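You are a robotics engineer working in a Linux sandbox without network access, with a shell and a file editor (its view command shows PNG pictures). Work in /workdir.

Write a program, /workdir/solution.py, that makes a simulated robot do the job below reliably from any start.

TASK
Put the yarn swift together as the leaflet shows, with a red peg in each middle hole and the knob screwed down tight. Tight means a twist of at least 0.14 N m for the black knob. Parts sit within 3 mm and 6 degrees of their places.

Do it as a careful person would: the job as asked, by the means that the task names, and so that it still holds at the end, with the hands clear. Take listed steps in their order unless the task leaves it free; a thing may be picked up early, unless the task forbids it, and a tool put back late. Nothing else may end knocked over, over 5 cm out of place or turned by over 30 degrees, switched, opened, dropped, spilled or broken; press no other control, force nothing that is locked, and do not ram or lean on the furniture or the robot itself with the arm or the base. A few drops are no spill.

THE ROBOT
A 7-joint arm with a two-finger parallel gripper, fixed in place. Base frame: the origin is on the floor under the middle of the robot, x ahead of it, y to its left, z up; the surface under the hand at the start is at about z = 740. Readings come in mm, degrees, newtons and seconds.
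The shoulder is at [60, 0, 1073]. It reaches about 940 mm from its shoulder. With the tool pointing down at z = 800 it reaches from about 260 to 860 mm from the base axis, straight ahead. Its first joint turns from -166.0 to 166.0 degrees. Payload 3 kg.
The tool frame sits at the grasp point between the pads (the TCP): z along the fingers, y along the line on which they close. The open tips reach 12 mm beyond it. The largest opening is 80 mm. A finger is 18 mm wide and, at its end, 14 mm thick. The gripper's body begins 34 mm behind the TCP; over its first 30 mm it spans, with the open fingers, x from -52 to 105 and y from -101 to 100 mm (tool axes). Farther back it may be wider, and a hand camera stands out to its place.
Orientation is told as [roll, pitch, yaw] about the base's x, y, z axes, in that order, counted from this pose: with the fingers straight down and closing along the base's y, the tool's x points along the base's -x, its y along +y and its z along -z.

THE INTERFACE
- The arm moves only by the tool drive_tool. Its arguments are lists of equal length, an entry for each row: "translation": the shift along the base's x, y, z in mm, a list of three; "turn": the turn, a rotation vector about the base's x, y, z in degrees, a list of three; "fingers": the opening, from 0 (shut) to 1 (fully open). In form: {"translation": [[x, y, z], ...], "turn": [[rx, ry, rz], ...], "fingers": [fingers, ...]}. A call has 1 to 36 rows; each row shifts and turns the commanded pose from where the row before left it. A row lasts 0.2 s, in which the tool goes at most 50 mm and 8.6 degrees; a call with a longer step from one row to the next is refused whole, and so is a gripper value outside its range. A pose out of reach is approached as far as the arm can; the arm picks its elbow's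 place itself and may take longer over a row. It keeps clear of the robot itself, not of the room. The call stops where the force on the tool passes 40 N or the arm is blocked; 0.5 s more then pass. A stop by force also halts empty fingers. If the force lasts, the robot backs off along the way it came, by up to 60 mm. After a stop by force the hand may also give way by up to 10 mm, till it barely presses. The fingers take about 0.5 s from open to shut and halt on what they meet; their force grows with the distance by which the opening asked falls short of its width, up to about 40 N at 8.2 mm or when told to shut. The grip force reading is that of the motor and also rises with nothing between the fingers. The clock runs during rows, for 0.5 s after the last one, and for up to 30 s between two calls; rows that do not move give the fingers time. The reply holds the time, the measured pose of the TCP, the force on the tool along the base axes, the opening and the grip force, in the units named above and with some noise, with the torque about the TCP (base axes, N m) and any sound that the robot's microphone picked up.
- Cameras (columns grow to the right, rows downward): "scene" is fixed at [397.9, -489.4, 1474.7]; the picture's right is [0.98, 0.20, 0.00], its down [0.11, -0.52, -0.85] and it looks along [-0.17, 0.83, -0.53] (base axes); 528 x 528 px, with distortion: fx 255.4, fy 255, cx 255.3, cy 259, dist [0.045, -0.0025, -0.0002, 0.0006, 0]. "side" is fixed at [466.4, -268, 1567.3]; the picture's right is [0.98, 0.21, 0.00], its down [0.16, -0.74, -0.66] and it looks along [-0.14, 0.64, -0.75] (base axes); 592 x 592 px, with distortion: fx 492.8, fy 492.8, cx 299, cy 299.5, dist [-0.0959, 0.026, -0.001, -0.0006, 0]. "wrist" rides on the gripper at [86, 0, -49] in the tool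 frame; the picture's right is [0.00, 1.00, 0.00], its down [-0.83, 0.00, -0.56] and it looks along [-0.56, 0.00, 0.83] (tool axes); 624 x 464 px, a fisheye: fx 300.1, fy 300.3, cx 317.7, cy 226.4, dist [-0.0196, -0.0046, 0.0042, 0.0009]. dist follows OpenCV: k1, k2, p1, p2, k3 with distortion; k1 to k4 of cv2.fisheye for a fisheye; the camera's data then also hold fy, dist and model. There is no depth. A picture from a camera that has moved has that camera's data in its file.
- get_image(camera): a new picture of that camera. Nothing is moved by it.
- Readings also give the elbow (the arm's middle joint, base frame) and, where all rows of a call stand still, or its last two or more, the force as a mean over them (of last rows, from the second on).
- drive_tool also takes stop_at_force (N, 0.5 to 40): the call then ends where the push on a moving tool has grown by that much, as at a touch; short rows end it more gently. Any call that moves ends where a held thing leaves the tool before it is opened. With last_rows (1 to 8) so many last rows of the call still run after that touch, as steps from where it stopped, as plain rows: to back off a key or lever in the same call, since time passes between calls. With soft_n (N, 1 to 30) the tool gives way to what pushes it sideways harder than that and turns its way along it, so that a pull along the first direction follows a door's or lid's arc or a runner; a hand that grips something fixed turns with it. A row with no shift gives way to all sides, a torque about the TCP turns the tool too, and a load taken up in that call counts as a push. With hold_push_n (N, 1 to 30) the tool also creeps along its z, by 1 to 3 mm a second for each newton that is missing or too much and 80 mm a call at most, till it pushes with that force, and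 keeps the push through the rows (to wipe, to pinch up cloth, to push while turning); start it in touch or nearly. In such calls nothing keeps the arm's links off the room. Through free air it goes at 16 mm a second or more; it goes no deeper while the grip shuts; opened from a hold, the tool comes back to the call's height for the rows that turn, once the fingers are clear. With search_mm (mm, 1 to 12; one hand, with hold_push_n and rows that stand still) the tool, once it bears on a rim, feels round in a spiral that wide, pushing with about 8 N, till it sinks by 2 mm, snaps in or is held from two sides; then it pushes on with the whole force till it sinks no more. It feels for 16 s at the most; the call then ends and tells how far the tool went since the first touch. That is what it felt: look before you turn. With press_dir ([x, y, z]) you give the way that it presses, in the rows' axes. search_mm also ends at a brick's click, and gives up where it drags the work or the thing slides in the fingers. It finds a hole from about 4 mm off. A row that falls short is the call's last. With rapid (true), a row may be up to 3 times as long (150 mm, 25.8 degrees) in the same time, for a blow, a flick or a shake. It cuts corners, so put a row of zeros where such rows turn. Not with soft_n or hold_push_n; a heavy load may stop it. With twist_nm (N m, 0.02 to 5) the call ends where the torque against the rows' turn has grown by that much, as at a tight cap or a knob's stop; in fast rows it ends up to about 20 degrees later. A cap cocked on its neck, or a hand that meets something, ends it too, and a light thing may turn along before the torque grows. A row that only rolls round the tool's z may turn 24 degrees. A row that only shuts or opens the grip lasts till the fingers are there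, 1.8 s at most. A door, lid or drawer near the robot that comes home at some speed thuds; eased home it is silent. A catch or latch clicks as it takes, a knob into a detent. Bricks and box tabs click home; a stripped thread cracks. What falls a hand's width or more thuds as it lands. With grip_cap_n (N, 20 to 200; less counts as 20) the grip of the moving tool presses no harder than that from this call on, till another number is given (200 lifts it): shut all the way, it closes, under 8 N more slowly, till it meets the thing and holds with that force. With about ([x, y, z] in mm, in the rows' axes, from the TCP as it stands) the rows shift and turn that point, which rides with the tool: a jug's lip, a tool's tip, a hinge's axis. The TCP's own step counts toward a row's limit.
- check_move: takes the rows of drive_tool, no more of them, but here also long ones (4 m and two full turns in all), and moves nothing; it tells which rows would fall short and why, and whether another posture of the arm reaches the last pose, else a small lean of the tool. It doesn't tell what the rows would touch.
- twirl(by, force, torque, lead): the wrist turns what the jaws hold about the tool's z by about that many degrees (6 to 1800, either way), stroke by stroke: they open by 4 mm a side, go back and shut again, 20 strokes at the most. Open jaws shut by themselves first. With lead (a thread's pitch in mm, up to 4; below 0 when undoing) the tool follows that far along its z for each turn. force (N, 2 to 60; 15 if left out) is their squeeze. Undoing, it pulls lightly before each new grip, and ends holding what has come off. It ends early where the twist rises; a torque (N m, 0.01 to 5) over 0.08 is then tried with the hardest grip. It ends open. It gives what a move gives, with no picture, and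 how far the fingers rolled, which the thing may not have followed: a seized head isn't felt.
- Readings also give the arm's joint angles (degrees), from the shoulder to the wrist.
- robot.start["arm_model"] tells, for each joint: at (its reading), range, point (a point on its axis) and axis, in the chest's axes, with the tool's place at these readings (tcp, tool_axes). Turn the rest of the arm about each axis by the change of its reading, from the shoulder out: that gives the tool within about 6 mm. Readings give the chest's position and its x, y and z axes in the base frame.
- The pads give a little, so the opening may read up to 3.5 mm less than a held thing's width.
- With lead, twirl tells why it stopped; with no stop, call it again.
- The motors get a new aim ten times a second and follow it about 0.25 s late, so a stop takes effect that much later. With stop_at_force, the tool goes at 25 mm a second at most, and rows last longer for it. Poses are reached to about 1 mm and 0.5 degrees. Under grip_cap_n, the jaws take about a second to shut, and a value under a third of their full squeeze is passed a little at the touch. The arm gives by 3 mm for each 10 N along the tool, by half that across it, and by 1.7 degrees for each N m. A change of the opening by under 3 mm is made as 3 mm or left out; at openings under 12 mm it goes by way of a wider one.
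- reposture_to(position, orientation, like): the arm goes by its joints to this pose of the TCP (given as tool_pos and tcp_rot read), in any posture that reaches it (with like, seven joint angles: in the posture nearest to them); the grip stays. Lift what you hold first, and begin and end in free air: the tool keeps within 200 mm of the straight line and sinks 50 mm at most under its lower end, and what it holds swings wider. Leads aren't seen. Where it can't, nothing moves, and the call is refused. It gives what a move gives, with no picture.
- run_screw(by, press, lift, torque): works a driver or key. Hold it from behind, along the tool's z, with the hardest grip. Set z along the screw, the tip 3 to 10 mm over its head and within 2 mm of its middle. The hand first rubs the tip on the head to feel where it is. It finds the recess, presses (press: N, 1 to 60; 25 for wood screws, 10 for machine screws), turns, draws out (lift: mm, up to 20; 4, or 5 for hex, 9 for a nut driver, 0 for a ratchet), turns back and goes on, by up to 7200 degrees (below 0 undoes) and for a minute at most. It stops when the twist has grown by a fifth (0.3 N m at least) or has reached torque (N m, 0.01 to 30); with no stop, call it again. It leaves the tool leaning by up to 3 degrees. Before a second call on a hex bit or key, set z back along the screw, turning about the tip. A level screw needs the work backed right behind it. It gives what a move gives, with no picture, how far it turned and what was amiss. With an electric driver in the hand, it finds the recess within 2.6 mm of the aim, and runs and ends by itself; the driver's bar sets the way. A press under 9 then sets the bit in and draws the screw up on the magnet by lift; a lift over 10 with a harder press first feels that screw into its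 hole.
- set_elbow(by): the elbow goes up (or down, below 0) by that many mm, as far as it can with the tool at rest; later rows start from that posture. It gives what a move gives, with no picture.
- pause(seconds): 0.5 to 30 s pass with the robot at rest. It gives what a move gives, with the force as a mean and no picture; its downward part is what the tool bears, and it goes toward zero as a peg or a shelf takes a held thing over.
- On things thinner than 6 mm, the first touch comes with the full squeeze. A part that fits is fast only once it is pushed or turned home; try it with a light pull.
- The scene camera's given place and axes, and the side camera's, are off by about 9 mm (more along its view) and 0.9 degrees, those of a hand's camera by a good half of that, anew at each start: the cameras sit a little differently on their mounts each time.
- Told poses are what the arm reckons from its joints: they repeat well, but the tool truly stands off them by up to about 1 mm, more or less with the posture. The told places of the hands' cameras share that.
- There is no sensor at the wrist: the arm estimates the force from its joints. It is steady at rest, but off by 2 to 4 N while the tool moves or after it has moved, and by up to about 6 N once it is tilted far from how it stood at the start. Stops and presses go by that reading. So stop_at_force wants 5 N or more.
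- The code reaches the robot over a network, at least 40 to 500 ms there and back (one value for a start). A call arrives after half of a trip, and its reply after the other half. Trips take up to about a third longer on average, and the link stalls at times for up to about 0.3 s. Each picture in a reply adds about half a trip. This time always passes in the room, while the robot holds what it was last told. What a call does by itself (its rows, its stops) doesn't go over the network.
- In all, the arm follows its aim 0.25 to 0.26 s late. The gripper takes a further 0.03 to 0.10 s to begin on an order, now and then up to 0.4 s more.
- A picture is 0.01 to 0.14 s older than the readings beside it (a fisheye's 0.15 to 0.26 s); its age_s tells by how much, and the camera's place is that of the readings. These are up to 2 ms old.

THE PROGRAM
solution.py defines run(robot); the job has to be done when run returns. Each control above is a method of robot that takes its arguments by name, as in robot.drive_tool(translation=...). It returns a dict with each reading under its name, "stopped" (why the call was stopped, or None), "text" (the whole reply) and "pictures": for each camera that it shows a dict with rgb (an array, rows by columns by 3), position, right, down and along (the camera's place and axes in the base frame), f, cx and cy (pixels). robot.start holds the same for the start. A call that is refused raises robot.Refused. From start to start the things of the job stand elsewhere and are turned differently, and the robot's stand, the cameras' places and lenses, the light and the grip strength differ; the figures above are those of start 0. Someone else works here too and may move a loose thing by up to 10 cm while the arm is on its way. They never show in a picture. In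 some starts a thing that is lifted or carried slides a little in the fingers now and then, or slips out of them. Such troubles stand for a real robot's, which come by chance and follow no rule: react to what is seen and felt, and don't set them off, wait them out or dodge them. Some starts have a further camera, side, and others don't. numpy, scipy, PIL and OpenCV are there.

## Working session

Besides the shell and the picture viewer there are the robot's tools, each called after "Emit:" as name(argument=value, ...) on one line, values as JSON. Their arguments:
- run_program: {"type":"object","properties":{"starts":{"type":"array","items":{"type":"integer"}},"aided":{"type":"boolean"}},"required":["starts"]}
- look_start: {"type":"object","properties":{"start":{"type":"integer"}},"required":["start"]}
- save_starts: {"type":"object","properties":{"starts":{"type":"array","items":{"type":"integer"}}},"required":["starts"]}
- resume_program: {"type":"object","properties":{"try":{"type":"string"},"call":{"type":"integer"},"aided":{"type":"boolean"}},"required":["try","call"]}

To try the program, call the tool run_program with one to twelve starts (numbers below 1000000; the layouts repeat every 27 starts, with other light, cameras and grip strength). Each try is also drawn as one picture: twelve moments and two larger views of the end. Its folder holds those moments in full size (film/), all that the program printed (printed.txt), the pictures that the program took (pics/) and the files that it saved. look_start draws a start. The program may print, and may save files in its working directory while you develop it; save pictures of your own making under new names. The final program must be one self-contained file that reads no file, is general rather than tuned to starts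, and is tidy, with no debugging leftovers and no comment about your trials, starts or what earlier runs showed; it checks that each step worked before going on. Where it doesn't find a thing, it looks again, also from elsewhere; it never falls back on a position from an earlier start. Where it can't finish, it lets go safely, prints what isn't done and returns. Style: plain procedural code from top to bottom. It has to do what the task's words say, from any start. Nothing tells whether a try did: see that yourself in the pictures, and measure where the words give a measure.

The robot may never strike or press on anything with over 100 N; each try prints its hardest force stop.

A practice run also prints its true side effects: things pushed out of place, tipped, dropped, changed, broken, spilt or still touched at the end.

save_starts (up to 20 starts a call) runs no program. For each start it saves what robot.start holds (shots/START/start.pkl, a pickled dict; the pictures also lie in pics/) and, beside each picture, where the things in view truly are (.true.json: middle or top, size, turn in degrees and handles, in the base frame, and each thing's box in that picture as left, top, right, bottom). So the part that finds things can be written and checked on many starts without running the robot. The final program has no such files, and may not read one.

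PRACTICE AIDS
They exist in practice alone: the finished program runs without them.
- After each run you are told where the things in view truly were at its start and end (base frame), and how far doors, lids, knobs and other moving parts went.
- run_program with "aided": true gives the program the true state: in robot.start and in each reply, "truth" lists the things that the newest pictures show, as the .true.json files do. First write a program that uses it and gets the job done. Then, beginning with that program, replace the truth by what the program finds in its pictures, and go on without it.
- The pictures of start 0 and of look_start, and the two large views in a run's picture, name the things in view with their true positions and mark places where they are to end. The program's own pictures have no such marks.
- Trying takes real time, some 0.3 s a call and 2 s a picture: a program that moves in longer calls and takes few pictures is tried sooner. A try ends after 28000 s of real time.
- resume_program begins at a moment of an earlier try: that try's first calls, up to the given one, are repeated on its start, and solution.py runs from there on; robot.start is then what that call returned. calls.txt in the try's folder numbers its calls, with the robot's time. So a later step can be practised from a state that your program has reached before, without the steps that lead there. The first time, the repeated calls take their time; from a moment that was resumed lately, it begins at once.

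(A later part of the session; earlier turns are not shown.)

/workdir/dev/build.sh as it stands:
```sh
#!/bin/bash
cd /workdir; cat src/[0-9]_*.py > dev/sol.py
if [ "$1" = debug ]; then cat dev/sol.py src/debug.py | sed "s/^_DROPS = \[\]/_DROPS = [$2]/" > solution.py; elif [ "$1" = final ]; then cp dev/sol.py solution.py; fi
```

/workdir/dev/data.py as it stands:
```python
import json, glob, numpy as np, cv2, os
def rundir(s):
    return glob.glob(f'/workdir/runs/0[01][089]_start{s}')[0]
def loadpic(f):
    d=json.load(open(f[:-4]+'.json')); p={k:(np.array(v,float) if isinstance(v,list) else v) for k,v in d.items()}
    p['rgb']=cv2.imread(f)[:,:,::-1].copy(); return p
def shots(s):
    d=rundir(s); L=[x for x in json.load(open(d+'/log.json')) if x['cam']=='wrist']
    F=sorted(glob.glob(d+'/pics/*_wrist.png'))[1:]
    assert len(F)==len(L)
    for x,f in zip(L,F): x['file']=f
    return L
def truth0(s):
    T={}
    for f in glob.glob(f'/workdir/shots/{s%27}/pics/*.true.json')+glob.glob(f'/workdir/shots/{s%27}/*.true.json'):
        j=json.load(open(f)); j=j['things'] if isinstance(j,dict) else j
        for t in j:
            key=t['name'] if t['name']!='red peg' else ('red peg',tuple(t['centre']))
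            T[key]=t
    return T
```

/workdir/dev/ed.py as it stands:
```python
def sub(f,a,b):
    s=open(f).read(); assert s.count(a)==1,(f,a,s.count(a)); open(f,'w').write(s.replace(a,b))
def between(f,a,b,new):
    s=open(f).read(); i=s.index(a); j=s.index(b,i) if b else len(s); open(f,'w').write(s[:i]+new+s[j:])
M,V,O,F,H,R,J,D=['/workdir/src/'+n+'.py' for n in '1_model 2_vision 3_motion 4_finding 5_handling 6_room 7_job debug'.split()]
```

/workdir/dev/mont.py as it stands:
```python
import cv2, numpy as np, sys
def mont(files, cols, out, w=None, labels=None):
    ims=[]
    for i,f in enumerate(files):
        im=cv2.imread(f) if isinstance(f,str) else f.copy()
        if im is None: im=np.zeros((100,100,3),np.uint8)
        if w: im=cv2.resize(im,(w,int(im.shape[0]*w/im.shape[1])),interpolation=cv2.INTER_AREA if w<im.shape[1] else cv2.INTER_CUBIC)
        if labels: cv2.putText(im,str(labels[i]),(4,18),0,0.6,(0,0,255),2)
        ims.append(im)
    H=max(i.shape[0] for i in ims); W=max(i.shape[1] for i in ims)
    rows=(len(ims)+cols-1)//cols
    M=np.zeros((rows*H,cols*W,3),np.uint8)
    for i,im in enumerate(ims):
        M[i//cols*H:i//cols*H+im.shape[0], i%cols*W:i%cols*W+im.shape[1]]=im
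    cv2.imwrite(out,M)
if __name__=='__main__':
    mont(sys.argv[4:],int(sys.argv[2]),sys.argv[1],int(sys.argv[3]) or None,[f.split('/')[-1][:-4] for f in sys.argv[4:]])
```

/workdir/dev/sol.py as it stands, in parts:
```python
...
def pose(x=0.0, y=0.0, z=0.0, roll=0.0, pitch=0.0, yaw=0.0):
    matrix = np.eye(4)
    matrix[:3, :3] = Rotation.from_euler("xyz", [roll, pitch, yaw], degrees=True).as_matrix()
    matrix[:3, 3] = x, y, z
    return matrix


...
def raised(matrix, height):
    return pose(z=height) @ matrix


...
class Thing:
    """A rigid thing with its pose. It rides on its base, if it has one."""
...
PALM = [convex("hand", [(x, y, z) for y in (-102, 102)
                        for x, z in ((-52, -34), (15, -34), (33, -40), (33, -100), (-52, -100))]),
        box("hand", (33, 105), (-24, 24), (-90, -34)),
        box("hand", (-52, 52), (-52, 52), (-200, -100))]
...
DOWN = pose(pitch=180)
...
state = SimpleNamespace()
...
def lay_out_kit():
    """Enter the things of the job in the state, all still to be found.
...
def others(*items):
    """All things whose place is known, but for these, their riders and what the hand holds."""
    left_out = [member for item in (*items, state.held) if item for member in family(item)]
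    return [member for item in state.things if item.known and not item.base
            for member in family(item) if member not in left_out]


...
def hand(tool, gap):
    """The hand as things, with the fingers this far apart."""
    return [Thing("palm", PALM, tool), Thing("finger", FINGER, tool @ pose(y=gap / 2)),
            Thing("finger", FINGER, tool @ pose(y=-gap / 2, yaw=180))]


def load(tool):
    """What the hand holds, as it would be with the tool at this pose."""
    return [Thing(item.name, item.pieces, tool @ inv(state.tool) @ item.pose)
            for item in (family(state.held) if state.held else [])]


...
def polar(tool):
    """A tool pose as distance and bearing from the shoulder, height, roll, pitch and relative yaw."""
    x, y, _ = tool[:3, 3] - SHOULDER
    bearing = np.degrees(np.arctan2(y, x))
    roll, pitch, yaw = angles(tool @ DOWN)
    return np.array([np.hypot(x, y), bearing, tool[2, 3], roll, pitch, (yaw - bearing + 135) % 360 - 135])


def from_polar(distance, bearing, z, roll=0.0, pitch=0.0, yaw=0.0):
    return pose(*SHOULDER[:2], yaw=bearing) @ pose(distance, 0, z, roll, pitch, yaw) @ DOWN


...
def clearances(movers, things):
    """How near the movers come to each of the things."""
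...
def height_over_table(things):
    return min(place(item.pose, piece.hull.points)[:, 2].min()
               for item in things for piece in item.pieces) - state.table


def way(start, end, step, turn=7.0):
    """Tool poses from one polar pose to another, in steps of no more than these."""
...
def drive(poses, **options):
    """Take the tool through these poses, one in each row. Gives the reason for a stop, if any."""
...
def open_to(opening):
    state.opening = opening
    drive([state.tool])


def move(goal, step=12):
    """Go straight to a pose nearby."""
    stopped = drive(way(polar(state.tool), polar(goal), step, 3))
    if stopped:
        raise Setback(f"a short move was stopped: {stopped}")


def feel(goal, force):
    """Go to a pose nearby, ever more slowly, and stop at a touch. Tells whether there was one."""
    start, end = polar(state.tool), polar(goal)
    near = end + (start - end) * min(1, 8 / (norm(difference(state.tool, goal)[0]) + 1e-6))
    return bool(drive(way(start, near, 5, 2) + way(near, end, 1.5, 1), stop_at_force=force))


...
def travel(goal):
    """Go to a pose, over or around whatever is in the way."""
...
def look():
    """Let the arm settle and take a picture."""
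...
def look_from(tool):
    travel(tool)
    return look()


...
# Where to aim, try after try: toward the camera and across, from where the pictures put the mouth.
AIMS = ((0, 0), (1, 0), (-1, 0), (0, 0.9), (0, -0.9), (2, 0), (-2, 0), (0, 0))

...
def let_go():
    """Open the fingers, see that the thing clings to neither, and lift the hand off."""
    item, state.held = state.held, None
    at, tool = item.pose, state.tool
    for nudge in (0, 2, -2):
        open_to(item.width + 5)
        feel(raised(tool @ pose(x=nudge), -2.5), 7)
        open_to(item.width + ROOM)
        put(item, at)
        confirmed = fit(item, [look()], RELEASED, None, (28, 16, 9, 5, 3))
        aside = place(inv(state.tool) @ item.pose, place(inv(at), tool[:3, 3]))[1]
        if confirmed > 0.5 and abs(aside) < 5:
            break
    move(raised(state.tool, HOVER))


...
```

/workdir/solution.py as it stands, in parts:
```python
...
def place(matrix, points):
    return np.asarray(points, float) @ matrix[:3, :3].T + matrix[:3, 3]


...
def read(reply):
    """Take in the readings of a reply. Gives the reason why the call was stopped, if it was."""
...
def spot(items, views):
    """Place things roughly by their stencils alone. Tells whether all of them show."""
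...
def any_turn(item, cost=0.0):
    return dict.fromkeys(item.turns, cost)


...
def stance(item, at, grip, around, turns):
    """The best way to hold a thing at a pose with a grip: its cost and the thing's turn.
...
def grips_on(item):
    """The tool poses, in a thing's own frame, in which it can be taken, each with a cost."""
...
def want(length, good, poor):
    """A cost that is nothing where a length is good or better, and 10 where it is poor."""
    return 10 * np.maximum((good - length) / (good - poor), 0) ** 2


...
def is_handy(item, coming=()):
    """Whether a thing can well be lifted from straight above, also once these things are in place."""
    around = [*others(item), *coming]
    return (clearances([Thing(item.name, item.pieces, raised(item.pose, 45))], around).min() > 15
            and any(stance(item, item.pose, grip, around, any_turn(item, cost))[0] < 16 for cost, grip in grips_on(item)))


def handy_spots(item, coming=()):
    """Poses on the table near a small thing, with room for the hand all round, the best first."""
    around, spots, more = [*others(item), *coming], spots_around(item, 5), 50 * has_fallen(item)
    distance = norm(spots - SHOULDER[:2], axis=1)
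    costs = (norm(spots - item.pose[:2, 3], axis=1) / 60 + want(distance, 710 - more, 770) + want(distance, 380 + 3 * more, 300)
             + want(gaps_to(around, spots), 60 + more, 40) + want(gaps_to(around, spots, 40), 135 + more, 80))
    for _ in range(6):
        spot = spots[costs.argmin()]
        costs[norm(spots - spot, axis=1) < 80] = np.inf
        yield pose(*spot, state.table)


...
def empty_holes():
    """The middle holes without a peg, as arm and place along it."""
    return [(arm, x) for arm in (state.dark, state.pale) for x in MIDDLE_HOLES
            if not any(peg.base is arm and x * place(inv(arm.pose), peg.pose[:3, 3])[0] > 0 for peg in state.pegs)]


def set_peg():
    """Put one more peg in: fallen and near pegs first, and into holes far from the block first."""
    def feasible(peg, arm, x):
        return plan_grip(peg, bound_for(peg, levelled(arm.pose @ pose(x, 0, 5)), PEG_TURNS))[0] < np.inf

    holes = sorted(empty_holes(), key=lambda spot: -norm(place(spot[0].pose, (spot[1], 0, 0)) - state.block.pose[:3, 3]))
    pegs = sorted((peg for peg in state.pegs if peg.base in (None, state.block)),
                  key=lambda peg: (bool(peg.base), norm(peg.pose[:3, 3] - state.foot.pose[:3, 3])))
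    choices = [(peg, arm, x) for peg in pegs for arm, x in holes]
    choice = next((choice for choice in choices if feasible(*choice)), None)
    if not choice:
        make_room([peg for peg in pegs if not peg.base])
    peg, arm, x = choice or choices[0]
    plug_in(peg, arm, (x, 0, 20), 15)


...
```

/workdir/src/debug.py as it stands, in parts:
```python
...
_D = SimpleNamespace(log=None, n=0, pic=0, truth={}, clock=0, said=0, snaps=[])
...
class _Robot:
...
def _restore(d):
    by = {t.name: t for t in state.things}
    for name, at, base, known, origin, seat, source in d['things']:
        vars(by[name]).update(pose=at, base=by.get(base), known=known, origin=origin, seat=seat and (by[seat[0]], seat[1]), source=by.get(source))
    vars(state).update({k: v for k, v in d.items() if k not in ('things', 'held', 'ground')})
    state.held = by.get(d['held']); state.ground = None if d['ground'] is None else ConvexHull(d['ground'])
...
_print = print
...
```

```bash
cd /workdir; dev/py - <<'E'
from ed import *
sub(H,'AIMS = ((0, 0), (1, 0), (-1, 0), (0, 0.9), (0, -0.9), (2, 0), (-2, 0), (0, 0))',
 'AIMS = ((0, 0), (1, 0), (-1, 0), (2, 0), (-2, 0), (0, 0.9), (0, -0.9), (3, 0), (-3, 0), (0, 0))')
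sub(H,'''    at, tool = item.pose, state.tool
    for nudge in (0, 2, -2):
        open_to(item.width + 5)
        feel(raised(tool @ pose(x=nudge), -2.5), 7)
''','''    at, tool = item.pose, state.tool
    dip = np.clip(clearances([Thing("palm", PALM, tool)], others(item)).min() - 3, 0.5, 2.5)
    for nudge in (0, 2, -2):
        open_to(item.width + 5)
        feel(raised(tool @ pose(x=nudge), -dip), 7)
''')
E
dev/build.sh debug "'collar','dark arm','pale arm'"; awk 'length>120{print FILENAME": "FNR": "length}' src/[0-9]*.py; python3 -m pyflakes dev/sol.py 2>&1 | head
```

```text
src/6_room.py: 136: 122
src/6_room.py: 143: 128
src/7_job.py: 76: 121
python3.13: No module named pyflakes
```

```bash
cd /workdir; dev/py - <<'E'
from ed import *
sub(R,'''    return (clearances([Thing(item.name, item.pieces, raised(item.pose, 45))], around).min() > 15
            and any(stance(item, item.pose, grip, around, any_turn(item, cost))[0] < 16 for cost, grip in grips_on(item)))
''','''    costs = (stance(item, item.pose, grip, around, any_turn(item, cost))[0] for cost, grip in grips_on(item))
    return (clearances([Thing(item.name, item.pieces, raised(item.pose, 45))], around).min() > 15
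            and any(cost < 16 for cost in costs))
''')
sub(R,'''    costs = (norm(spots - item.pose[:2, 3], axis=1) / 60 + want(distance, 710 - more, 770) + want(distance, 380 + 3 * more, 300)
''','''    costs = (norm(spots - item.pose[:2, 3], axis=1) / 60
             + want(distance, 710 - more, 770) + want(distance, 380 + 3 * more, 300)
''')
sub(J,'''    holes = sorted(empty_holes(), key=lambda spot: -norm(place(spot[0].pose, (spot[1], 0, 0)) - state.block.pose[:3, 3]))
''','''    holes = sorted(empty_holes(), reverse=True,
                   key=lambda spot: norm(place(spot[0].pose, (spot[1], 0, 0)) - state.block.pose[:3, 3]))
''')
E
dev/build.sh debug "'collar','dark arm','pale arm'"; awk 'length>120{print FILENAME": "FNR": "length}' src/[0-9]*.py; python3 -c "import ast;ast.parse(open('solution.py').read())"
```

```text
(no output)
```

Emit:
run_program(starts=[57,60,87,88,89,90])

```text
start 57: the program ran to its end; ended at 821 s after 444 calls; force stops 1, the hardest at 40 N; side effects: none; picture: runs/035_start57/film.png
truly, at the start (base frame, mm): swift foot middle [463.0, 571.0, 781.0], turned 61.0 degrees; brass collar middle [384.0, 365.0, 747.0], turned -79.0 degrees; dark lower arm middle [302.0, 327.0, 750.0], turned -51.0 degrees; pale upper arm middle [666.0, 79.0, 750.0], turned 118.0 degrees; red peg middle [772.0, 301.0, 799.0], turned -63.0 degrees; red peg middle [794.0, 256.0, 799.0], turned -63.0 degrees; red peg middle [817.0, 212.0, 799.0], turned -63.0 degrees; red peg middle [840.0, 167.0, 799.0], turned -63.0 degrees; black knob middle [302.0, 504.0, 755.0], turned 178.0 degrees
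truly, at the end (base frame, mm): swift foot middle [435.0, 523.0, 781.0], turned 58.0 degrees; brass collar middle [436.0, 523.0, 781.0], turned -88.0 degrees; dark lower arm middle [435.0, 523.0, 798.0], turned 0.0 degrees; pale upper arm middle [435.0, 523.0, 798.0], turned 90.0 degrees; red peg middle [290.0, 522.0, 847.0], turned -44.0 degrees; red peg middle [435.0, 668.0, 847.0], turned -135.0 degrees; red peg middle [435.0, 377.0, 847.0], turned -134.0 degrees; red peg middle [580.0, 524.0, 847.0], turned -15.0 degrees; black knob middle [435.0, 523.0, 824.0], turned -160.0 degrees
[35 p9] Setback: the swift could not be moved: stopped in row 6: the force on the tool passed its limit at 40 N (the r
[76 p19] Setback: the collar has slipped out of the fingers
[156 p39] Setback: the dark arm has slipped out of the fingers
[214 p54] Setback: the pale arm has slipped out of the fingers
[444 p112] The yarn swift is put together.
calls 444 pics 112 clock 821 cpu 48

start 60: the program ran to its end; ended at 732 s after 439 calls; force stops 0; side effects: none; picture: runs/035_start60/film.png
truly, at the start (base frame, mm): swift foot middle [576.0, 374.0, 781.0], turned 66.0 degrees; brass collar middle [476.0, 528.0, 747.0], turned -139.0 degrees; dark lower arm middle [387.0, 697.0, 750.0], turned 41.0 degrees; pale upper arm middle [593.0, 84.0, 750.0], turned -47.0 degrees; red peg middle [684.0, 212.0, 799.0], turned -55.0 degrees; red peg middle [713.0, 171.0, 799.0], turned -55.0 degrees; red peg middle [742.0, 130.0, 799.0], turned -55.0 degrees; red peg middle [770.0, 89.0, 799.0], turned -55.0 degrees; black knob middle [326.0, 358.0, 755.0], turned 15.0 degrees; peg block middle [727.0, 151.0, 749.0], turned -55.0 degrees; leaflet middle [726.0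, 582.0, 873.0], turned -36.0 degrees
truly, at the end (base frame, mm): swift foot middle [519.0, 397.0, 781.0], turned 69.0 degrees; brass collar middle [519.0, 398.0, 781.0], turned -66.0 degrees; dark lower arm middle [520.0, 397.0, 798.0], turned -171.0 degrees; pale upper arm middle [519.0, 397.0, 798.0], turned -81.0 degrees; red peg middle [497.0, 540.0, 847.0], turned -126.0 degrees; red peg middle [377.0, 374.0, 847.0], turned -36.0 degrees; red peg middle [663.0, 420.0, 847.0], turned -36.0 degrees; red peg middle [542.0, 254.0, 847.0], turned -81.0 degrees; black knob middle [519.0, 397.0, 825.0], turned 2.0 degrees
[26 p7] Setback: the hand met something over the collar
[67 p17] Setback: the collar has slipped out of the fingers
[176 p44] Setback: the pale arm has slipped out of the fingers
[439 p113] The yarn swift is put together.
calls 439 pics 113 clock 732 cpu 53

start 87: the program ran to its end; ended at 850 s after 387 calls; force stops 0; side effects: none; picture: runs/035_start87/film.png
truly, at the start (base frame, mm): swift foot middle [576.0, 375.0, 781.0], turned 66.0 degrees; brass collar middle [476.0, 528.0, 747.0], turned -139.0 degrees; dark lower arm middle [387.0, 697.0, 750.0], turned 41.0 degrees; pale upper arm middle [592.0, 84.0, 750.0], turned -47.0 degrees; red peg middle [684.0, 212.0, 799.0], turned -55.0 degrees; red peg middle [713.0, 171.0, 799.0], turned -55.0 degrees; red peg middle [741.0, 130.0, 799.0], turned -55.0 degrees; red peg middle [770.0, 90.0, 799.0], turned -55.0 degrees; black knob middle [326.0, 359.0, 755.0], turned 15.0 degrees
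truly, at the end (base frame, mm): swift foot middle [577.0, 374.0, 781.0], turned 66.0 degrees; brass collar middle [577.0, 374.0, 781.0], turned 177.0 degrees; dark lower arm middle [577.0, 374.0, 798.0], turned -170.0 degrees; pale upper arm middle [577.0, 374.0, 798.0], turned -80.0 degrees; red peg middle [553.0, 518.0, 847.0], turned -125.0 degrees; red peg middle [434.0, 349.0, 847.0], turned -35.0 degrees; red peg middle [719.0, 399.0, 847.0], turned -35.0 degrees; red peg middle [600.0, 231.0, 847.0], turned -81.0 degrees; black knob middle [577.0, 374.0, 824.0], turned -9.0 degrees
[36 p9] Setback: the collar has slipped out of the fingers
[51 p14] Setback: the collar is no longer where it was
[160 p41] Setback: the pale arm has slipped out of the fingers
[387 p98] The yarn swift is put together.
calls 387 pics 98 clock 849 cpu 40

start 88: the program ran to its end; ended at 1427 s after 491 calls; force stops 0; side effects: none; picture: runs/035_start88/film.png
truly, at the start (base frame, mm): swift foot middle [811.0, -19.0, 781.0], turned 108.0 degrees; brass collar middle [651.0, 85.0, 747.0], turned 20.0 degrees; dark lower arm middle [580.0, 151.0, 750.0], turned -93.0 degrees; pale upper arm middle [512.0, -188.0, 750.0], turned -90.0 degrees; red peg middle [581.0, -258.0, 799.0], turned -86.0 degrees; red peg middle [584.0, -308.0, 799.0], turned -86.0 degrees; red peg middle [587.0, -358.0, 799.0], turned -86.0 degrees; red peg middle [591.0, -408.0, 799.0], turned -86.0 degrees; black knob middle [893.0, 263.0, 755.0], turned -30.0 degrees; peg block middle [586.0, -333.0, 749.0], turned -86.0 degrees
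truly, at the end (base frame, mm): swift foot middle [706.0, -33.0, 781.0], turned 106.0 degrees; brass collar middle [706.0, -33.0, 781.0], turned 68.0 degrees; dark lower arm middle [661.0, 72.0, 755.0], turned 174.0 degrees; pale upper arm middle [512.0, -188.0, 750.0], turned -90.0 degrees; red peg middle [581.0, -258.0, 799.0], turned -86.0 degrees; red peg middle [584.0, -308.0, 799.0], turned -86.0 degrees; red peg middle [587.0, -358.0, 799.0], turned -86.0 degrees; red peg middle [591.0, -408.0, 799.0], turned -86.0 degrees; black knob middle [737.0, 218.0, 755.0], turned -45.0 degrees
[50 p12] Setback: the collar has slipped out of the fingers
[139 p34] Setback: the dark arm has slipped out of the fingers
[166 p43] Setback: not in sight: dark arm
[193 p52] Setback: not in sight: dark arm
[220 p61] Setback: not in sight: dark arm
[247 p70] Setback: not in sight: dark arm
[274 p79] Setback: not in sight: dark arm
[301 p88] Setback: not in sight: dark arm
[491 p151] Not done: the dark arm is not on; the pale arm is not on; the knob is not on; the knob is not tight; 4 middle holes have no peg
calls 491 pics 151 clock 1427 cpu 505

start 89: the program ran to its end; ended at 804 s after 394 calls; force stops 0; side effects: none; picture: runs/035_start89/film.png
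truly, at the start (base frame, mm): swift foot middle [470.0, 498.0, 781.0], turned -157.0 degrees; brass collar middle [393.0, 606.0, 747.0], turned 28.0 degrees; dark lower arm middle [350.0, 694.0, 750.0], turned -135.0 degrees; pale upper arm middle [542.0, 137.0, 750.0], turned -60.0 degrees; red peg middle [677.0, 186.0, 799.0], turned -14.0 degrees; red peg middle [726.0, 174.0, 799.0], turned -14.0 degrees; red peg middle [774.0, 161.0, 799.0], turned -14.0 degrees; red peg middle [823.0, 149.0, 799.0], turned -14.0 degrees; black knob middle [296.0, 403.0, 755.0], turned 40.0 degrees
truly, at the end (base frame, mm): swift foot middle [470.0, 498.0, 781.0], turned -157.0 degrees; brass collar middle [470.0, 498.0, 781.0], turned 8.0 degrees; dark lower arm middle [470.0, 498.0, 798.0], turned 180.0 degrees; pale upper arm middle [470.0, 498.0, 798.0], turned -90.0 degrees; red peg middle [469.0, 643.0, 847.0], turned -135.0 degrees; red peg middle [325.0, 498.0, 847.0], turned -45.0 degrees; red peg middle [615.0, 498.0, 847.0], turned -45.0 degrees; red peg middle [471.0, 352.0, 847.0], turned -62.0 degrees; black knob middle [470.0, 498.0, 824.0], turned 28.0 degrees
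[36 p9] Setback: the collar has slipped out of the fingers
[91 p23] Setback: the dark arm has slipped out of the fingers
[146 p37] Setback: the pale arm has slipped out of the fingers
[394 p101] The yarn swift is put together.
calls 394 pics 101 clock 803 cpu 43

start 90: the program ran to its end; ended at 747 s after 398 calls; force stops 0; side effects: none; picture: runs/035_start90/film.png
truly, at the start (base frame, mm): swift foot middle [648.0, 348.0, 781.0], turned -165.0 degrees; brass collar middle [342.0, 510.0, 747.0], turned 62.0 degrees; dark lower arm middle [327.0, 407.0, 750.0], turned 131.0 degrees; pale upper arm middle [602.0, 39.0, 750.0], turned -41.0 degrees; red peg middle [775.0, 130.0, 799.0], turned -22.0 degrees; red peg middle [821.0, 111.0, 799.0], turned -22.0 degrees; red peg middle [867.0, 92.0, 799.0], turned -22.0 degrees; red peg middle [914.0, 73.0, 799.0], turned -22.0 degrees; black knob middle [410.0, 538.0, 755.0], turned 139.0 degrees
truly, at the end (base frame, mm): swift foot middle [619.0, 333.0, 781.0], turned -165.0 degrees; brass collar middle [619.0, 333.0, 781.0], turned 165.0 degrees; dark lower arm middle [618.0, 333.0, 798.0], turned 169.0 degrees; pale upper arm middle [618.0, 333.0, 798.0], turned 79.0 degrees; red peg middle [476.0, 361.0, 847.0], turned -56.0 degrees; red peg middle [647.0, 475.0, 847.0], turned 34.0 degrees; red peg middle [590.0, 191.0, 847.0], turned -26.0 degrees; red peg middle [761.0, 305.0, 847.0], turned 50.0 degrees; black knob middle [619.0, 333.0, 825.0], turned 110.0 degrees
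[50 p12] Setback: the collar has slipped out of the fingers
[108 p27] Setback: the dark arm has slipped out of the fingers
[398 p101] The yarn swift is put together.
calls 398 pics 101 clock 746 cpu 42
```

```bash
cd /workdir; dev/lg 035_start57 18 60 200 | grep -v "stencil" | head -60; echo ------; dev/lg 035_start60 18 36 200 | grep -v stencil | head -30
```

```text
[18 p5 37s] > set_e 0 [666.2, 72.8, 900.5] [0.1, 24.8, 96.7] F [0.4, -0.5, -1.0] gap 80.0 {'out of reach, approached as far as the arm can': 'row 1'}
[20 p6 38s] calibrate 0.97 table 739.61 [ 6.23 2.29 -5.8 -0.39 0.27 -0.47]
[20 p6 38s] fit pale arm 2 q 0.97 [665.74 77.66 739.23 0. -0. 118.41] 
[20 p6 38s] fit foot 3 q 0.96 [462.69 569.02 740.31 -0. 0. 4.16] 
[20 p6 38s] fit dark arm 3 q 0.94 [302.44 326.01 740.33 0. -0. 128.59] 
[20 p6 38s] fit pale arm 3 q 0.94 [665.57 77. 739.28 0. 0. 118.33] 
[20 p6 38s] fit leaflet 3 q 0.91 [705.17 504.35 740.19 0. -0. -41.39] 
[20 p6 38s] fit peg block 3 q 0.96 [806.06 232.52 738.53 0. 0. 116.85] 
[20 p6 38s] == find collar 
[20 p6 38s] fit collar 3 q 0.92 [384.62 364.12 740.1 -0. 0. -1.76] 
[20 p6 38s] == find knob 
[20 p6 38s] fit knob 3 q 0.82 [302.68 503.06 739.94 -0. 0. -1.35] 
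[20 p6 38s] fit knob 3 q 0.50 [ 846.4 -286.26 756.51 -62.43 90. -22.77] 
[20 p6 38s] fit knob 3 q 0.50 [ 863.36 -259.96 756.41 73.5 90. -44.58] 
[20 p6 38s] fit knob 3 q 0.53 [ 853.81 -256.53 756.4 9.8 90. -67.62] 
[20 p6 38s] fit knob 3 q 0.50 [ 908.05 -311.64 756.46 -7.94 90. 152.03] 
[20 p6 38s] fit knob 3 q 0.50 [ 895.2 -290.52 756.41 169.5 90. 49.65] 
[20 p6 38s] plan_grip foot 8.4 [ 0. 64. -0.] 135 0.1s
[20 p6 38s] == shove [-30. -45.] 0.0 foot
[20 p6 38s] plan_grip foot 8.4 [ 0. 64. -0.] 135 0.2s
[20 p6 38s] route [[610, 7, 900, 25, 90], [610, 7, 900, 25, 90], [697, 55, 864, 0, 84], [697, 55, 864, 0, 84]] 0.1s
[21 p6 45s] > drive 16 [462.5, 568.6, 864.2] [-0.3, 0.2, 139.3] F [2.8, -1.3, 1.5] gap 30.4 
[22 p6 47s] > set_e 0 [462.9, 568.9, 864.2] [-0.2, 0.0, 139.2] F [1.4, -0.1, 0.1] gap 30.4 {'out of reach, approached as far as the arm can': 'row 1'}
[24 p7 48s] fit foot 1 q 0.88 [463.08 569.58 739.75 -0. 0. 4.16] 
[25 p7 50s] > drive 2 [463.6, 568.9, 843.5] [-0.2, 0.1, 139.2] F [0.4, -1.0, 1.0] gap 30.4 
[26 p7 53s] > drive 13 9 [462.6, 570.0, 804.1] [0.3, -0.1, 139.2] F [2.9, -0.4, 2.6] gap 30.4 
[26 p7 53s] feel False [ 0.5 -0.4 -0.4]
[28 p8 54s] fit foot 1 q 0.78 [462.38 569.5 739.44 -0. -0. 4.16] 
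[29 p8 55s] > drive 1 [462.5, 570.0, 803.0] [0.3, -0.1, 139.2] F [2.6, -0.3, 2.2] gap 30.4 
[30 p8 56s] > drive 1 [462.6, 570.2, 803.2] [-0.2, 0.1, 139.3] F [2.3, 1.0, 0.8] gap 9.8 
[31 p8 58s] > drive 11 [451.5, 552.0, 802.3] [0.0, 0.0, 139.3] F [0.4, -1.8, 1.9] gap 9.8 {'stopped': 'row 6: the force on the tool passed its limit at 40 N (the readings are from after the stop); the
[32 p8 60s] > drive 1 [452.2, 553.2, 802.0] [0.0, 0.0, 139.3] F [2.6, 0.4, 1.5] gap 29.6 {'stops so far': '1, the hardest at 40 N'}
[33 p8 61s] > drive 6 [452.2, 552.5, 861.8] [0.0, 0.0, 139.2] F [2.0, -0.5, -0.6] gap 29.6 {'stops so far': '1, the hardest at 40 N'}
[35 p9 63s] fit foot 1 q 0.88 [451.55 551.47 739.65 -0. -0. 4.16] 
[35 p9 63s] !! Setback: the swift could not be moved: row 6: the force on the tool passed its limit at 40 N (the readings are from after the stop); the commanded pose is now the measured one
[35 p9 63s] == regroup
[36 p9 65s] > drive 6 [452.2, 553.3, 922.8] [0.0, 0.0, 139.2] F [2.3, -0.3, -0.7] gap 29.6 {'stops so far': '1, the hardest at 40 N'}
[38 p10 66s] route [[678, 55, 923, 0, 85], [678, 55, 923, 0, 85], [510, 32, 1150, 0, 0], [510, 32, 1150, 0, 0]] 0.1s
[39 p10 71s] > drive 17 [494.4, 267.5, 1149.3] [0.0, -0.1, 31.8] F [3.9, -0.5, -1.5] gap 80.0 {'stops so far': '1, the hardest at 40 N'}
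[41 p11 72s] route [[510, 32, 1149, 0, 0], [510, 32, 1149, 0, 0], [510, 62, 1150, 0, 0], [510, 62, 1150, 0, 0]] 0.0s
[42 p11 75s] > drive 8 [302.4, 448.4, 1150.5] [0.0, 0.3, 61.4] F [1.9, -0.4, 0.2] gap 80.0 {'stops so far': '1, the hardest at 40 N'}
[44 p12 76s] route [[510, 62, 1151, 0, 0], [510, 62, 1151, 0, 0], [510, 92, 1150, 0, 0], [510, 92, 1150, 0, 0]] 0.0s
[45 p12 79s] > drive 8 [46.0, 510.4, 1149.4] [-0.1, 0.1, 91.7] F [1.8, -0.3, 0.5] gap 80.0 {'stops so far': '1, the hardest at 40 N'}
[47 p13 80s] fit foot 4 q 0.97 [452. 551.36 739.24 0. -0. 4.16] 
[47 p13 80s] fit dark arm 4 q 0.95 [302.75 325.68 738.97 0. 0. 128.51] 
[47 p13 80s] fit pale arm 4 q 0.94 [665.37 77.24 740.08 0. -0. 118.33] 
[47 p13 80s] fit leaflet 4 q 0.93 [705.01 503.78 740.08 0. -0. -41.47] 
[47 p13 80s] fit peg block 4 q 0.95 [806.16 232.52 738.77 0.01 0. 116.9 ] 
[47 p13 80s] fit collar 4 q 0.96 [385.13 364.02 739.28 -0. 0. -1.76] 
[47 p13 80s] fit knob 4 q 0.90 [303.08 503.05 738.73 0. -0. -1.35] 
[47 p13 80s] plan_grip foot 3.9 [ 0. 64. -0.] 150 0.1s
[47 p13 80s] == shove [-15. -30.] 0.0 foot
[47 p13 80s] plan_grip foot 3.9 [ 0. 64. -0.] 150 0.1s
[47 p13 80s] route [[510, 92, 1149, 0, 0], [510, 92, 1149, 0, 0], [677, 55, 863, 0, 100], [677, 55, 863, 0, 100]] 0.1s
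[48 p13 85s] > drive 15 [452.4, 552.0, 863.8] [-0.1, 0.1, 154.3] F [3.1, 0.1, -1.0] gap 30.0 {'stops so far': '1, the hardest at 40 N'}
[50 p14 86s] fit foot 1 q 0.88 [451.46 551.44 739.24 0. -0. 4.16] 
[51 p14 88s] > drive 2 [452.0, 552.1, 842.9] [-0.1, 0.1, 154.3] F [1.8, -0.3, -0.2] gap 30.0 {'stops so far': '1, the hardest at 40 N'}
[52 p14 91s] > drive 13 9 [451.9, 550.9, 804.4] [-0.1, 0.1, 154.3] F [1.5, -0.8, 2.8] gap 30.0 {'stops so far': '1, the hardest at 40 N'}
[52 p14 91s] feel False [-0.4 0.5 -1.2]
[54 p15 92s] fit foot 1 q 0.78 [450.84 551.52 739.62 0. -0. 4.16] 
------
[18 p5 35s] > set_e 0 [592.2, 79.6, 899.3] [-0.2, 25.2, 98.3] F [2.7, -0.5, 2.7] gap 79.9 {'out of reach, approached as far as the arm can': 'row 1'}
[20 p6 36s] calibrate 0.93 table 739.71 [-1.85 4.42 5.77 -0.28 -0.29 -0.16]
[20 p6 36s] fit pale arm 2 q 0.96 [592.11 84.4 739.48 -0. -0. 132.64] 
[20 p6 36s] fit foot 3 q 0.96 [575.86 374.03 740.28 0. -0. 0.57] 
[20 p6 36s] fit dark arm 3 q 0.79 [387.46 696.01 740.51 0. 0. 41.11] 
[20 p6 36s] fit pale arm 3 q 0.94 [591.99 84. 739.67 0. -0. 132.6 ] 
[20 p6 36s] fit leaflet 3 q 0.95 [670.06 503.66 740.45 0. -0. -35.36] 
[20 p6 36s] fit peg block 3 q 0.95 [726.83 150.56 739.36 -0.01 -0. 125.19] 
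[20 p6 36s] == find collar 
[20 p6 36s] fit collar 3 q 0.95 [476.31 527.6 740.05 0. 0. -0. ] 
[20 p6 36s] == find knob 
[20 p6 36s] fit knob 3 q 0.80 [326.47 358.7 740.15 -0. 0. 0.94] 
[20 p6 36s] cross yaw 5 8.4 0.0s
[20 p6 36s] == insert collar 
[20 p6 36s] plan_grip collar 12.2 [ 0. 17. -0.] 60 0.1s
[20 p6 36s] == pick collar 
[20 p6 36s] plan_grip collar 12.2 [ 0. 17. -0.] 60 0.1s
[20 p6 36s] route [[538, 9, 899, 25, 90], [538, 9, 899, 25, 90], [672, 52, 842, 0, 8], [672, 52, 817, 0, 8]] 0.1s
[21 p6 43s] > drive 17 [476.3, 526.2, 816.8] [0.1, 0.0, 60.3] F [0.9, -0.9, -0.5] gap 55.9 
[22 p6 44s] > set_e 0 [476.4, 526.1, 817.0] [0.1, 0.0, 60.3] F [0.9, -0.9, -0.5] gap 55.9 {'out of reach, approached as far as the arm can': 'row 1'}
[24 p7 45s] fit collar 1 q 0.93 [475.95 528.2 739.77 0. -0. -0. ] 
[25 p7 46s] > drive 2 [475.3, 528.3, 796.9] [0.1, 0.0, 59.9] F [1.0, -0.3, 1.8] gap 55.9 
[26 p7 49s] > drive 13 9 [476.6, 529.0, 767.6] [-0.4, 0.0, 59.7] F [0.2, 0.3, 0.4] gap 55.9 {'stopped': "row 10: TOUCH; t
[26 p7 49s] feel True [ -0.7 -0.8 -10.8]
[26 p7 49s] !! Setback: the hand met something over the collar
[26 p7 49s] == regroup
[27 p7 51s] > drive 6 [476.2, 528.6, 827.3] [-0.3, -0.1, 59.6] F [1.4, -1.1, -1.2] gap 55.9 
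[29 p8 52s] route [[673, 52, 828, 0, 8], [673, 52, 828, 0, 8], [510, 13, 1150, 0, 0], [510, 13, 1150, 0, 0]] 0.1s
[30 p8 56s] > drive 16 [556.9, 113.4, 1150.0] [0.4, 0.0, 12.9] F [1.4, 0.1, 0.4] gap 79.9 
[32 p9 57s] route [[510, 13, 1150, 0, 0], [510, 13, 1150, 0, 0], [510, 43, 1150, 0, 0], [510, 43, 1150, 0, 0]] 0.0s
```

```bash
cd /workdir; dev/lg 035_start60 36 70 150 | grep -v "stencil\|route" | head -34; grep -c "== shove" runs/0{24,25,26,34,35}*/log.txt | awk -F: '{s+=$2} END{print s" shoves"}'; grep -l "could not be moved" runs/*/log.txt; grep -l "met something" runs/*/log.txt
```

```text
[36 p10 63s] > drive 8 [209.1, 487.2, 1149.4] [-0.1, -0.1, 72.9] F [1.5, -0.3, -1.5] gap 79.9 
[38 p11 64s] fit dark arm 4 q 0.80 [387.66 696.62 739.98 0. 0.01 41.12] 
[38 p11 64s] fit pale arm 4 q 0.93 [592.16 84.15 739.39 -0. -0.01 132.56] 
[38 p11 64s] fit leaflet 4 q 0.92 [669.46 503.75 740.94 0. -0. -35.48] 
[38 p11 64s] fit peg block 4 q 0.94 [726.91 150.62 739.23 -0.01 -0. 125.25] 
[38 p11 64s] fit collar 4 q 0.96 [476. 528.05 740.25 0. -0. -0. ] 
[38 p11 64s] fit knob 4 q 0.79 [326.5 358.71 740.25 -0. 0. 0.94] 
[38 p11 64s] == find foot 
[38 p11 64s] fit foot 4 q 0.95 [550.16 458.3 739.73 0. -0. 0.61] 
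[38 p11 64s] plan_grip foot 5.5 [ 0. 64. -0.] 150 0.1s
[38 p11 64s] == shove [-30. -60.] 0.0 foot
[38 p11 64s] plan_grip foot 5.5 [ 0. 64. -0.] 150 0.2s
[39 p11 74s] > drive 13 [550.3, 457.9, 863.2] [0.2, -0.1, 150.5] F [-0.1, 0.0, -0.4] gap 29.7 
[41 p12 75s] fit foot 1 q 0.88 [550.09 458.24 739.06 0. -0. 0.61] 
[42 p12 76s] > drive 2 [549.4, 457.4, 843.2] [0.2, -0.1, 150.6] F [2.1, -1.7, 2.2] gap 29.7 
[43 p12 79s] > drive 13 9 [550.7, 457.8, 803.5] [0.2, -0.1, 150.6] F [1.8, -1.4, 2.6] gap 29.7 
[43 p12 79s] feel False [-0.6 0.4 -0.4]
[45 p13 80s] fit foot 1 q 0.88 [549.1 458.16 739.34 0. -0.01 0.61] 
[46 p13 82s] > drive 1 [548.9, 457.9, 803.4] [0.1, -0.1, 150.6] F [2.9, -0.7, 1.9] gap 29.7 
[47 p13 82s] > drive 1 [548.2, 458.0, 803.8] [0.0, -0.1, 150.6] F [1.2, 2.3, 0.7] gap 10.0 
[48 p13 86s] > drive 13 [518.2, 398.4, 801.2] [0.1, -0.1, 150.7] F [0.2, 1.0, -0.9] gap 10.0 
[49 p13 87s] > drive 1 [518.8, 397.2, 803.3] [0.1, -0.1, 150.6] F [0.8, 0.7, -0.7] gap 30.0 
[50 p13 88s] > drive 6 [518.5, 397.2, 863.1] [0.1, -0.2, 150.6] F [2.0, -0.4, -1.6] gap 30.0 
[52 p14 90s] fit foot 1 q 0.88 [518.78 397.51 739.39 0. -0. 0.71] 
[52 p14 90s] cross yaw 10 3.0 0.9s
[52 p14 90s] == insert collar 
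[52 p14 90s] plan_grip collar 12.4 [ 0. 17. -0.] 60 0.1s
[52 p14 90s] == pick collar 
[52 p14 90s] plan_grip collar 12.4 [ 0. 17. -0.] 60 0.1s
[53 p14 94s] > drive 16 [475.7, 527.2, 816.9] [0.1, 0.1, 60.2] F [1.0, -0.8, 0.9] gap 55.9 
[55 p15 95s] fit collar 1 q 0.92 [475.78 528.32 740.03 0. -0. -0. ] 
[56 p15 96s] > drive 2 [476.2, 527.9, 797.3] [0.1, 0.0, 59.7] F [2.2, -0.9, 1.1] gap 55.9 
[57 p15 99s] > drive 13 9 [475.7, 527.9, 757.1] [-0.2, 0.1, 60.0] F [-0.4, -0.7, 2.9] gap 55.9 
[57 p15 99s] feel False [ 0.1 0.4 -0.1]
30 shoves
runs/035_start57/log.txt
runs/035_start60/log.txt
```

```bash
cd /workdir; cat dev/exp_roll.py; cat dev/rp.py; sed -n 136,146p runs/035_start88/calls.txt | cut -c1-140
```

```text
def run(robot):
    _D.log = open('log.txt', 'w'); _D.drops = []
    R = _Robot(robot)
    vars(state).update(robot=R); lay_out_kit()
    _restore({q: s for n, q, s in _pk.load(open('/workdir/runs/025_start55/snaps.pkl', 'rb'))}[31])
    state.held = None; arm = state.dark; state.opening = 80
    read(R.pause(seconds=0.5))
    def now():
        look(); return ([t for t in _D.truth if t['name'] == 'dark lower arm'] or [None])[0]
    def truth():
        look_from(from_polar(450, 62, 1100)); return now()
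    arm.known = False
    t = truth(); _print(t)
    for way_, tip, top, extra in PLAN:
        tilt = t['tilt']; side = 45 < tilt < 135
        w, h = (20, 30) if side else (30, 20)
        c = np.array(t['centre']); yaw = (t['yaw'] + 180) % 180 - 180
        edge = pose(c[0], c[1], 740, yaw=yaw + (0 if way_ > 0 else 180)) @ pose(y=w / 2)
        grip = edge @ pose(-110 * way_, -w / 2, h - tip + 12, yaw=180 * (way_ > 0)) @ DOWN
        state.opening = w + 14
        travel(raised(grip, 70)); move(raised(grip, 20)); a = feel(grip, 9); move(grip); open_to(0); g = state.gap
        turn = lambda a: edge @ pose(roll=-a) @ inv(edge)
        start = state.tool
        s = drive([turn(a) @ start for a in np.linspace(0, top, 14)[1:]], stop_at_force=15)
        T = [now()['tilt']]
        # follow the near fingertip
        corner = place(edge, (-110 * way_, -w, h - tip))
        def at(a, lean_, gap):
            p = place(turn(a), corner)
            return pose(*p) @ pose(yaw=angles(edge)[2]) @ pose(roll=-lean_) @ pose(0, gap / 2, 12, yaw=180 * (way_ > 0)) @ DOWN
        state.opening = w + 4; drive([at(top, top, w + 1), at(top, top, w + 4)]); T.append(now()['tilt'])
        state.opening = w + 14; drive([at(top, top - 5, w + 8), at(top, top - 10, w + 14)]); T.append(now()['tilt'])
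        for a in (42, 52, 62, 70):
            drive([pose(*edge[:3, 1] * extra * (a - top) / 30) @ at(b, top - 10, w + 14) for b in (a - 7, a - 3, a)]); T.append(now()['tilt'])
        move(raised(state.tool, 70))
        t = truth()
        _print(way_, tip, top, extra, 'from', tilt, T, 'to', t['tilt'], t['centre'], t['yaw'], g, s)
"""replay helpers: restore the program state at picture p of a debug run"""
import sys,glob,pickle,json; sys.path.insert(0,'/workdir/dev')
from data import loadpic
from mont import mont
import sol; from sol import *
np.set_printoptions(precision=2,suppress=True,linewidth=200)
def six(m): return np.r_[m[:3,3],angles(m)].round(2)
def rdir(r): return glob.glob(f'/workdir/runs/{r}')[0] if glob.glob(f'/workdir/runs/{r}') else glob.glob(f'/workdir/runs/{r}*')[0]
def restore(run,p):
    d0=rdir(run); d={q:s for n,q,s in pickle.load(open(d0+'/snaps.pkl','rb'))}[p]
    lay_out_kit(); by={t.name:t for t in state.things}
    for name,at,base,known,origin,*more in d['things']:
        vars(by[name]).update(pose=at,base=by.get(base),known=known,origin=origin)
        if more: vars(by[name]).update(seat=more[0] and (by[more[0][0]],more[0][1]),source=by.get(more[1]))
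    vars(state).update({k:v for k,v in d.items() if k not in('things','held','ground')})
    state.held=by.get(d['held']); state.ground=None if d['ground'] is None else ConvexHull(d['ground'])
    F=sorted(glob.glob(d0+'/pics/*_wrist.png'))[1:]
    pic=loadpic(F[p-1]); set_tool(camera_pose(pic)@inv(state.told_mount))
    return develop(pic)
def picfile(run,p): return sorted(glob.glob(rdir(run)+'/pics/*_wrist.png'))[p]
def overlay(view,things,k=2,reach=3,crop=None):
    im=(np.clip(view.rgb**(1/2.2)*0.7,0,1)**0.8*255).astype(np.uint8)[:,:,::-1]; im=cv2.resize(im,None,fx=k,fy=k,interpolation=cv2.INTER_CUBIC)
    for it in things:
        E=seen_edges(view,it,others(),reach)
        if not E: continue
        pts,sl,off,found=(np.concatenate(c) for c in zip(*E))
        for p,o,f in zip(project(view,pts),off,found):
            col=(255,0,255) if not f else (0,255,0) if abs(o)<0.5 else (0,255,255) if o>0 else (255,128,0)
            cv2.circle(im,(int(((p[0]+.5)*k-.5)*16),int(((p[1]+.5)*k-.5)*16)),24,col,-1,cv2.LINE_AA,4)
    if crop: im=im[crop[1]*k:crop[3]*k,crop[0]*k:crop[2]*k]
    return im
136 258.1 s get_image
137 265.6 s drive_tool
138 267.6 s pause
139 269.2 s pause
140 271.3 s drive_tool
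141 272.8 s pause
142 273.3 s get_image
143 278.1 s drive_tool
144 279.6 s pause
145 280.1 s get_image
146 283.1 s drive_tool
```

```bash
cd /workdir; cp solution.py dev/last_debug.py; cat > dev/exp_push.py <<'E'

def run(robot):
    _D.log = open('log.txt', 'w'); _D.drops = []
    R = _Robot(robot)
    vars(state).update(robot=R); lay_out_kit()
    _restore({q: s for n, q, s in _pk.load(open('/workdir/runs/035_start88/snaps.pkl', 'rb'))}[36])
    state.held = None; arm = state.dark; state.opening = 80
    read(R.pause(seconds=0.5))
    def now():
        look(); return ([t for t in _D.truth if t['name'] == 'dark lower arm'] or [None])[0]
    def truth():
        look_from(from_polar(480, 7, 1050)); return now()
    arm.known = False
    t = truth(); _print(t)
    for way_, tip, along in PLAN:
        c = np.array(t['centre']); yaw = (t['yaw'] + 90) % 180 - 90
        frame = pose(c[0], c[1], 740, yaw=yaw)
        at = lambda y, z: frame @ pose(along, y * way_, z + 12) @ DOWN
        state.opening = 0
        travel(at(-34, 80)); a = feel(at(-34, tip), 9); T = [now()['tilt']]
        for y in (-20, -12, -4, 4):
            b = feel(at(y, tip), 12); q = now(); T.append((q['tilt'], q['centre'], b))
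        move(raised(state.tool, 70))
        t = truth()
        _print(way_, tip, T, 'to', t['tilt'], t['centre'], t['yaw'], a)
        if not 45 < t['tilt'] < 135: break
E
(cat dev/sol.py src/debug.py; echo "PLAN=[(1,24,-60),(-1,26,-60)]"; cat dev/exp_push.py) > solution.py
```

```text
(no output)
```

Emit:
resume_program(try="035_start88", call=141, aided=true)

```text
start 88: the program ran to its end; ended at 360 s after 50 calls; force stops 0; side effects: none; picture: runs/036_start88/film.png
truly, at the start (base frame, mm): swift foot middle [811.0, -19.0, 781.0], turned 108.0 degrees; brass collar middle [651.0, 85.0, 747.0], turned 20.0 degrees; dark lower arm middle [580.0, 151.0, 750.0], turned -93.0 degrees; pale upper arm middle [512.0, -188.0, 750.0], turned -90.0 degrees; red peg middle [581.0, -258.0, 799.0], turned -86.0 degrees; red peg middle [584.0, -308.0, 799.0], turned -86.0 degrees; red peg middle [587.0, -358.0, 799.0], turned -86.0 degrees; red peg middle [591.0, -408.0, 799.0], turned -86.0 degrees; black knob middle [893.0, 263.0, 755.0], turned -30.0 degrees; peg block middle [586.0, -333.0, 749.0], turned -86.0 degrees
truly, at the end (base frame, mm): swift foot middle [706.0, -33.0, 781.0], turned 106.0 degrees; brass collar middle [706.0, -33.0, 781.0], turned 68.0 degrees; dark lower arm middle [659.0, 72.0, 755.0], turned 174.0 degrees; pale upper arm middle [512.0, -188.0, 750.0], turned -90.0 degrees; red peg middle [581.0, -258.0, 799.0], turned -86.0 degrees; red peg middle [584.0, -308.0, 799.0], turned -86.0 degrees; red peg middle [587.0, -358.0, 799.0], turned -86.0 degrees; red peg middle [591.0, -408.0, 799.0], turned -86.0 degrees; black knob middle [737.0, 218.0, 755.0], turned -45.0 degrees
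{'name': 'dark lower arm', 'centre': [661.0, 72.0, 755.0], 'size': [410.0, 30.0, 20.0], 'yaw': 174.0, 'tilt': 90, 'foot_top_z': [740.0, 770.0]}
1 24 [90, (90, [661.0, 74.0, 755.0], False), (90, [662.0, 80.0, 755.0], False), (90, [662.0, 86.0, 755.0], False), (90, [663.0, 93.0, 755.0], False)] to 90 [663.0, 93.0, 755.0] 167.0 False
-1 26 [90, (90, [663.0, 90.0, 755.0], False), (90, [662.0, 84.0, 755.0], False), (90, [660.0, 78.0, 755.0], False), (90, [659.0, 72.0, 755.0], False)] to 90 [659.0, 72.0, 755.0] 174.0 False
```

```bash
cd /workdir; cat > dev/exp_push.py <<'E'

def run(robot):
    _D.log = open('log.txt', 'w'); _D.drops = []
    R = _Robot(robot)
    vars(state).update(robot=R); lay_out_kit()
    _restore({q: s for n, q, s in _pk.load(open('/workdir/runs/035_start88/snaps.pkl', 'rb'))}[36])
    state.held = None; arm = state.dark; state.opening = 80
    read(R.pause(seconds=0.5))
    def now():
        look(); return ([t for t in _D.truth if t['name'] == 'dark lower arm'] or [None])[0]
    def truth():
        look_from(from_polar(480, 7, 1050)); return now()
    arm.known = False
    t = truth()
    c = np.array(t['centre']); yaw = (t['yaw'] + 90) % 180 - 90
    frame = pose(c[0], c[1], 740, yaw=yaw)
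    grip = frame @ pose(-50, 0, 32) @ DOWN
    state.opening = 40
    travel(raised(grip, 60)); a = feel(grip, 9); move(grip); open_to(0); g = state.gap
    edge = frame @ pose(y=10 * WAY)
    end = edge @ pose(roll=-WAY * ROLL) @ inv(edge) @ grip
    up = 4 - height_over_table(hand(end, 40))
    end = raised(end, up)
    move(raised(grip, up + 5)); move(raised(end, 5)); b = feel(end, 9); T = [now()]
    open_to(40); T.append(now())
    move(end @ pose(z=-50)); T.append(now())
    _print(a, b, g, up, [(q['tilt'], q['centre'], q['yaw']) for q in T if q], truth())
    # end over end
    t = now()
    c = np.array(t['centre']); yaw = (t['yaw'] + 90) % 180 - 90
    frame = pose(c[0], c[1], 740, yaw=yaw)
    grip = frame @ pose(-188, 0, 15) @ DOWN
    state.opening = 50
    travel(raised(grip, 60)); a = feel(grip, 9); move(grip)
    state.opening = 0; drive([state.tool] * 6, grip_cap_n=20); T = []
    # the far end slides under the hand while that goes up and over
    def at(x, z): return frame @ pose(x, 0, z) @ DOWN
    for x, z in ((-188, 100), (-150, 250), (-60, 360), (0, 392), (60, 385), (120, 300), (170, 180), (188, 60), (188, 22)):
        s = drive(way(polar(state.tool), polar(at(x, z)), 12), stop_at_force=20) if z < 30 else drive(way(polar(state.tool), polar(at(x, z)), 12))
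        q = now(); T.append((x, z, q and (q['tilt'], q['centre']), state.gap, s and s[:30]))
    open_to(50); move(raised(state.tool, 60))
    _print(T, truth())
E
(cat dev/sol.py src/debug.py; echo "WAY,ROLL=1,42"; cat dev/exp_push.py) > solution.py
```

```text
(no output)
```

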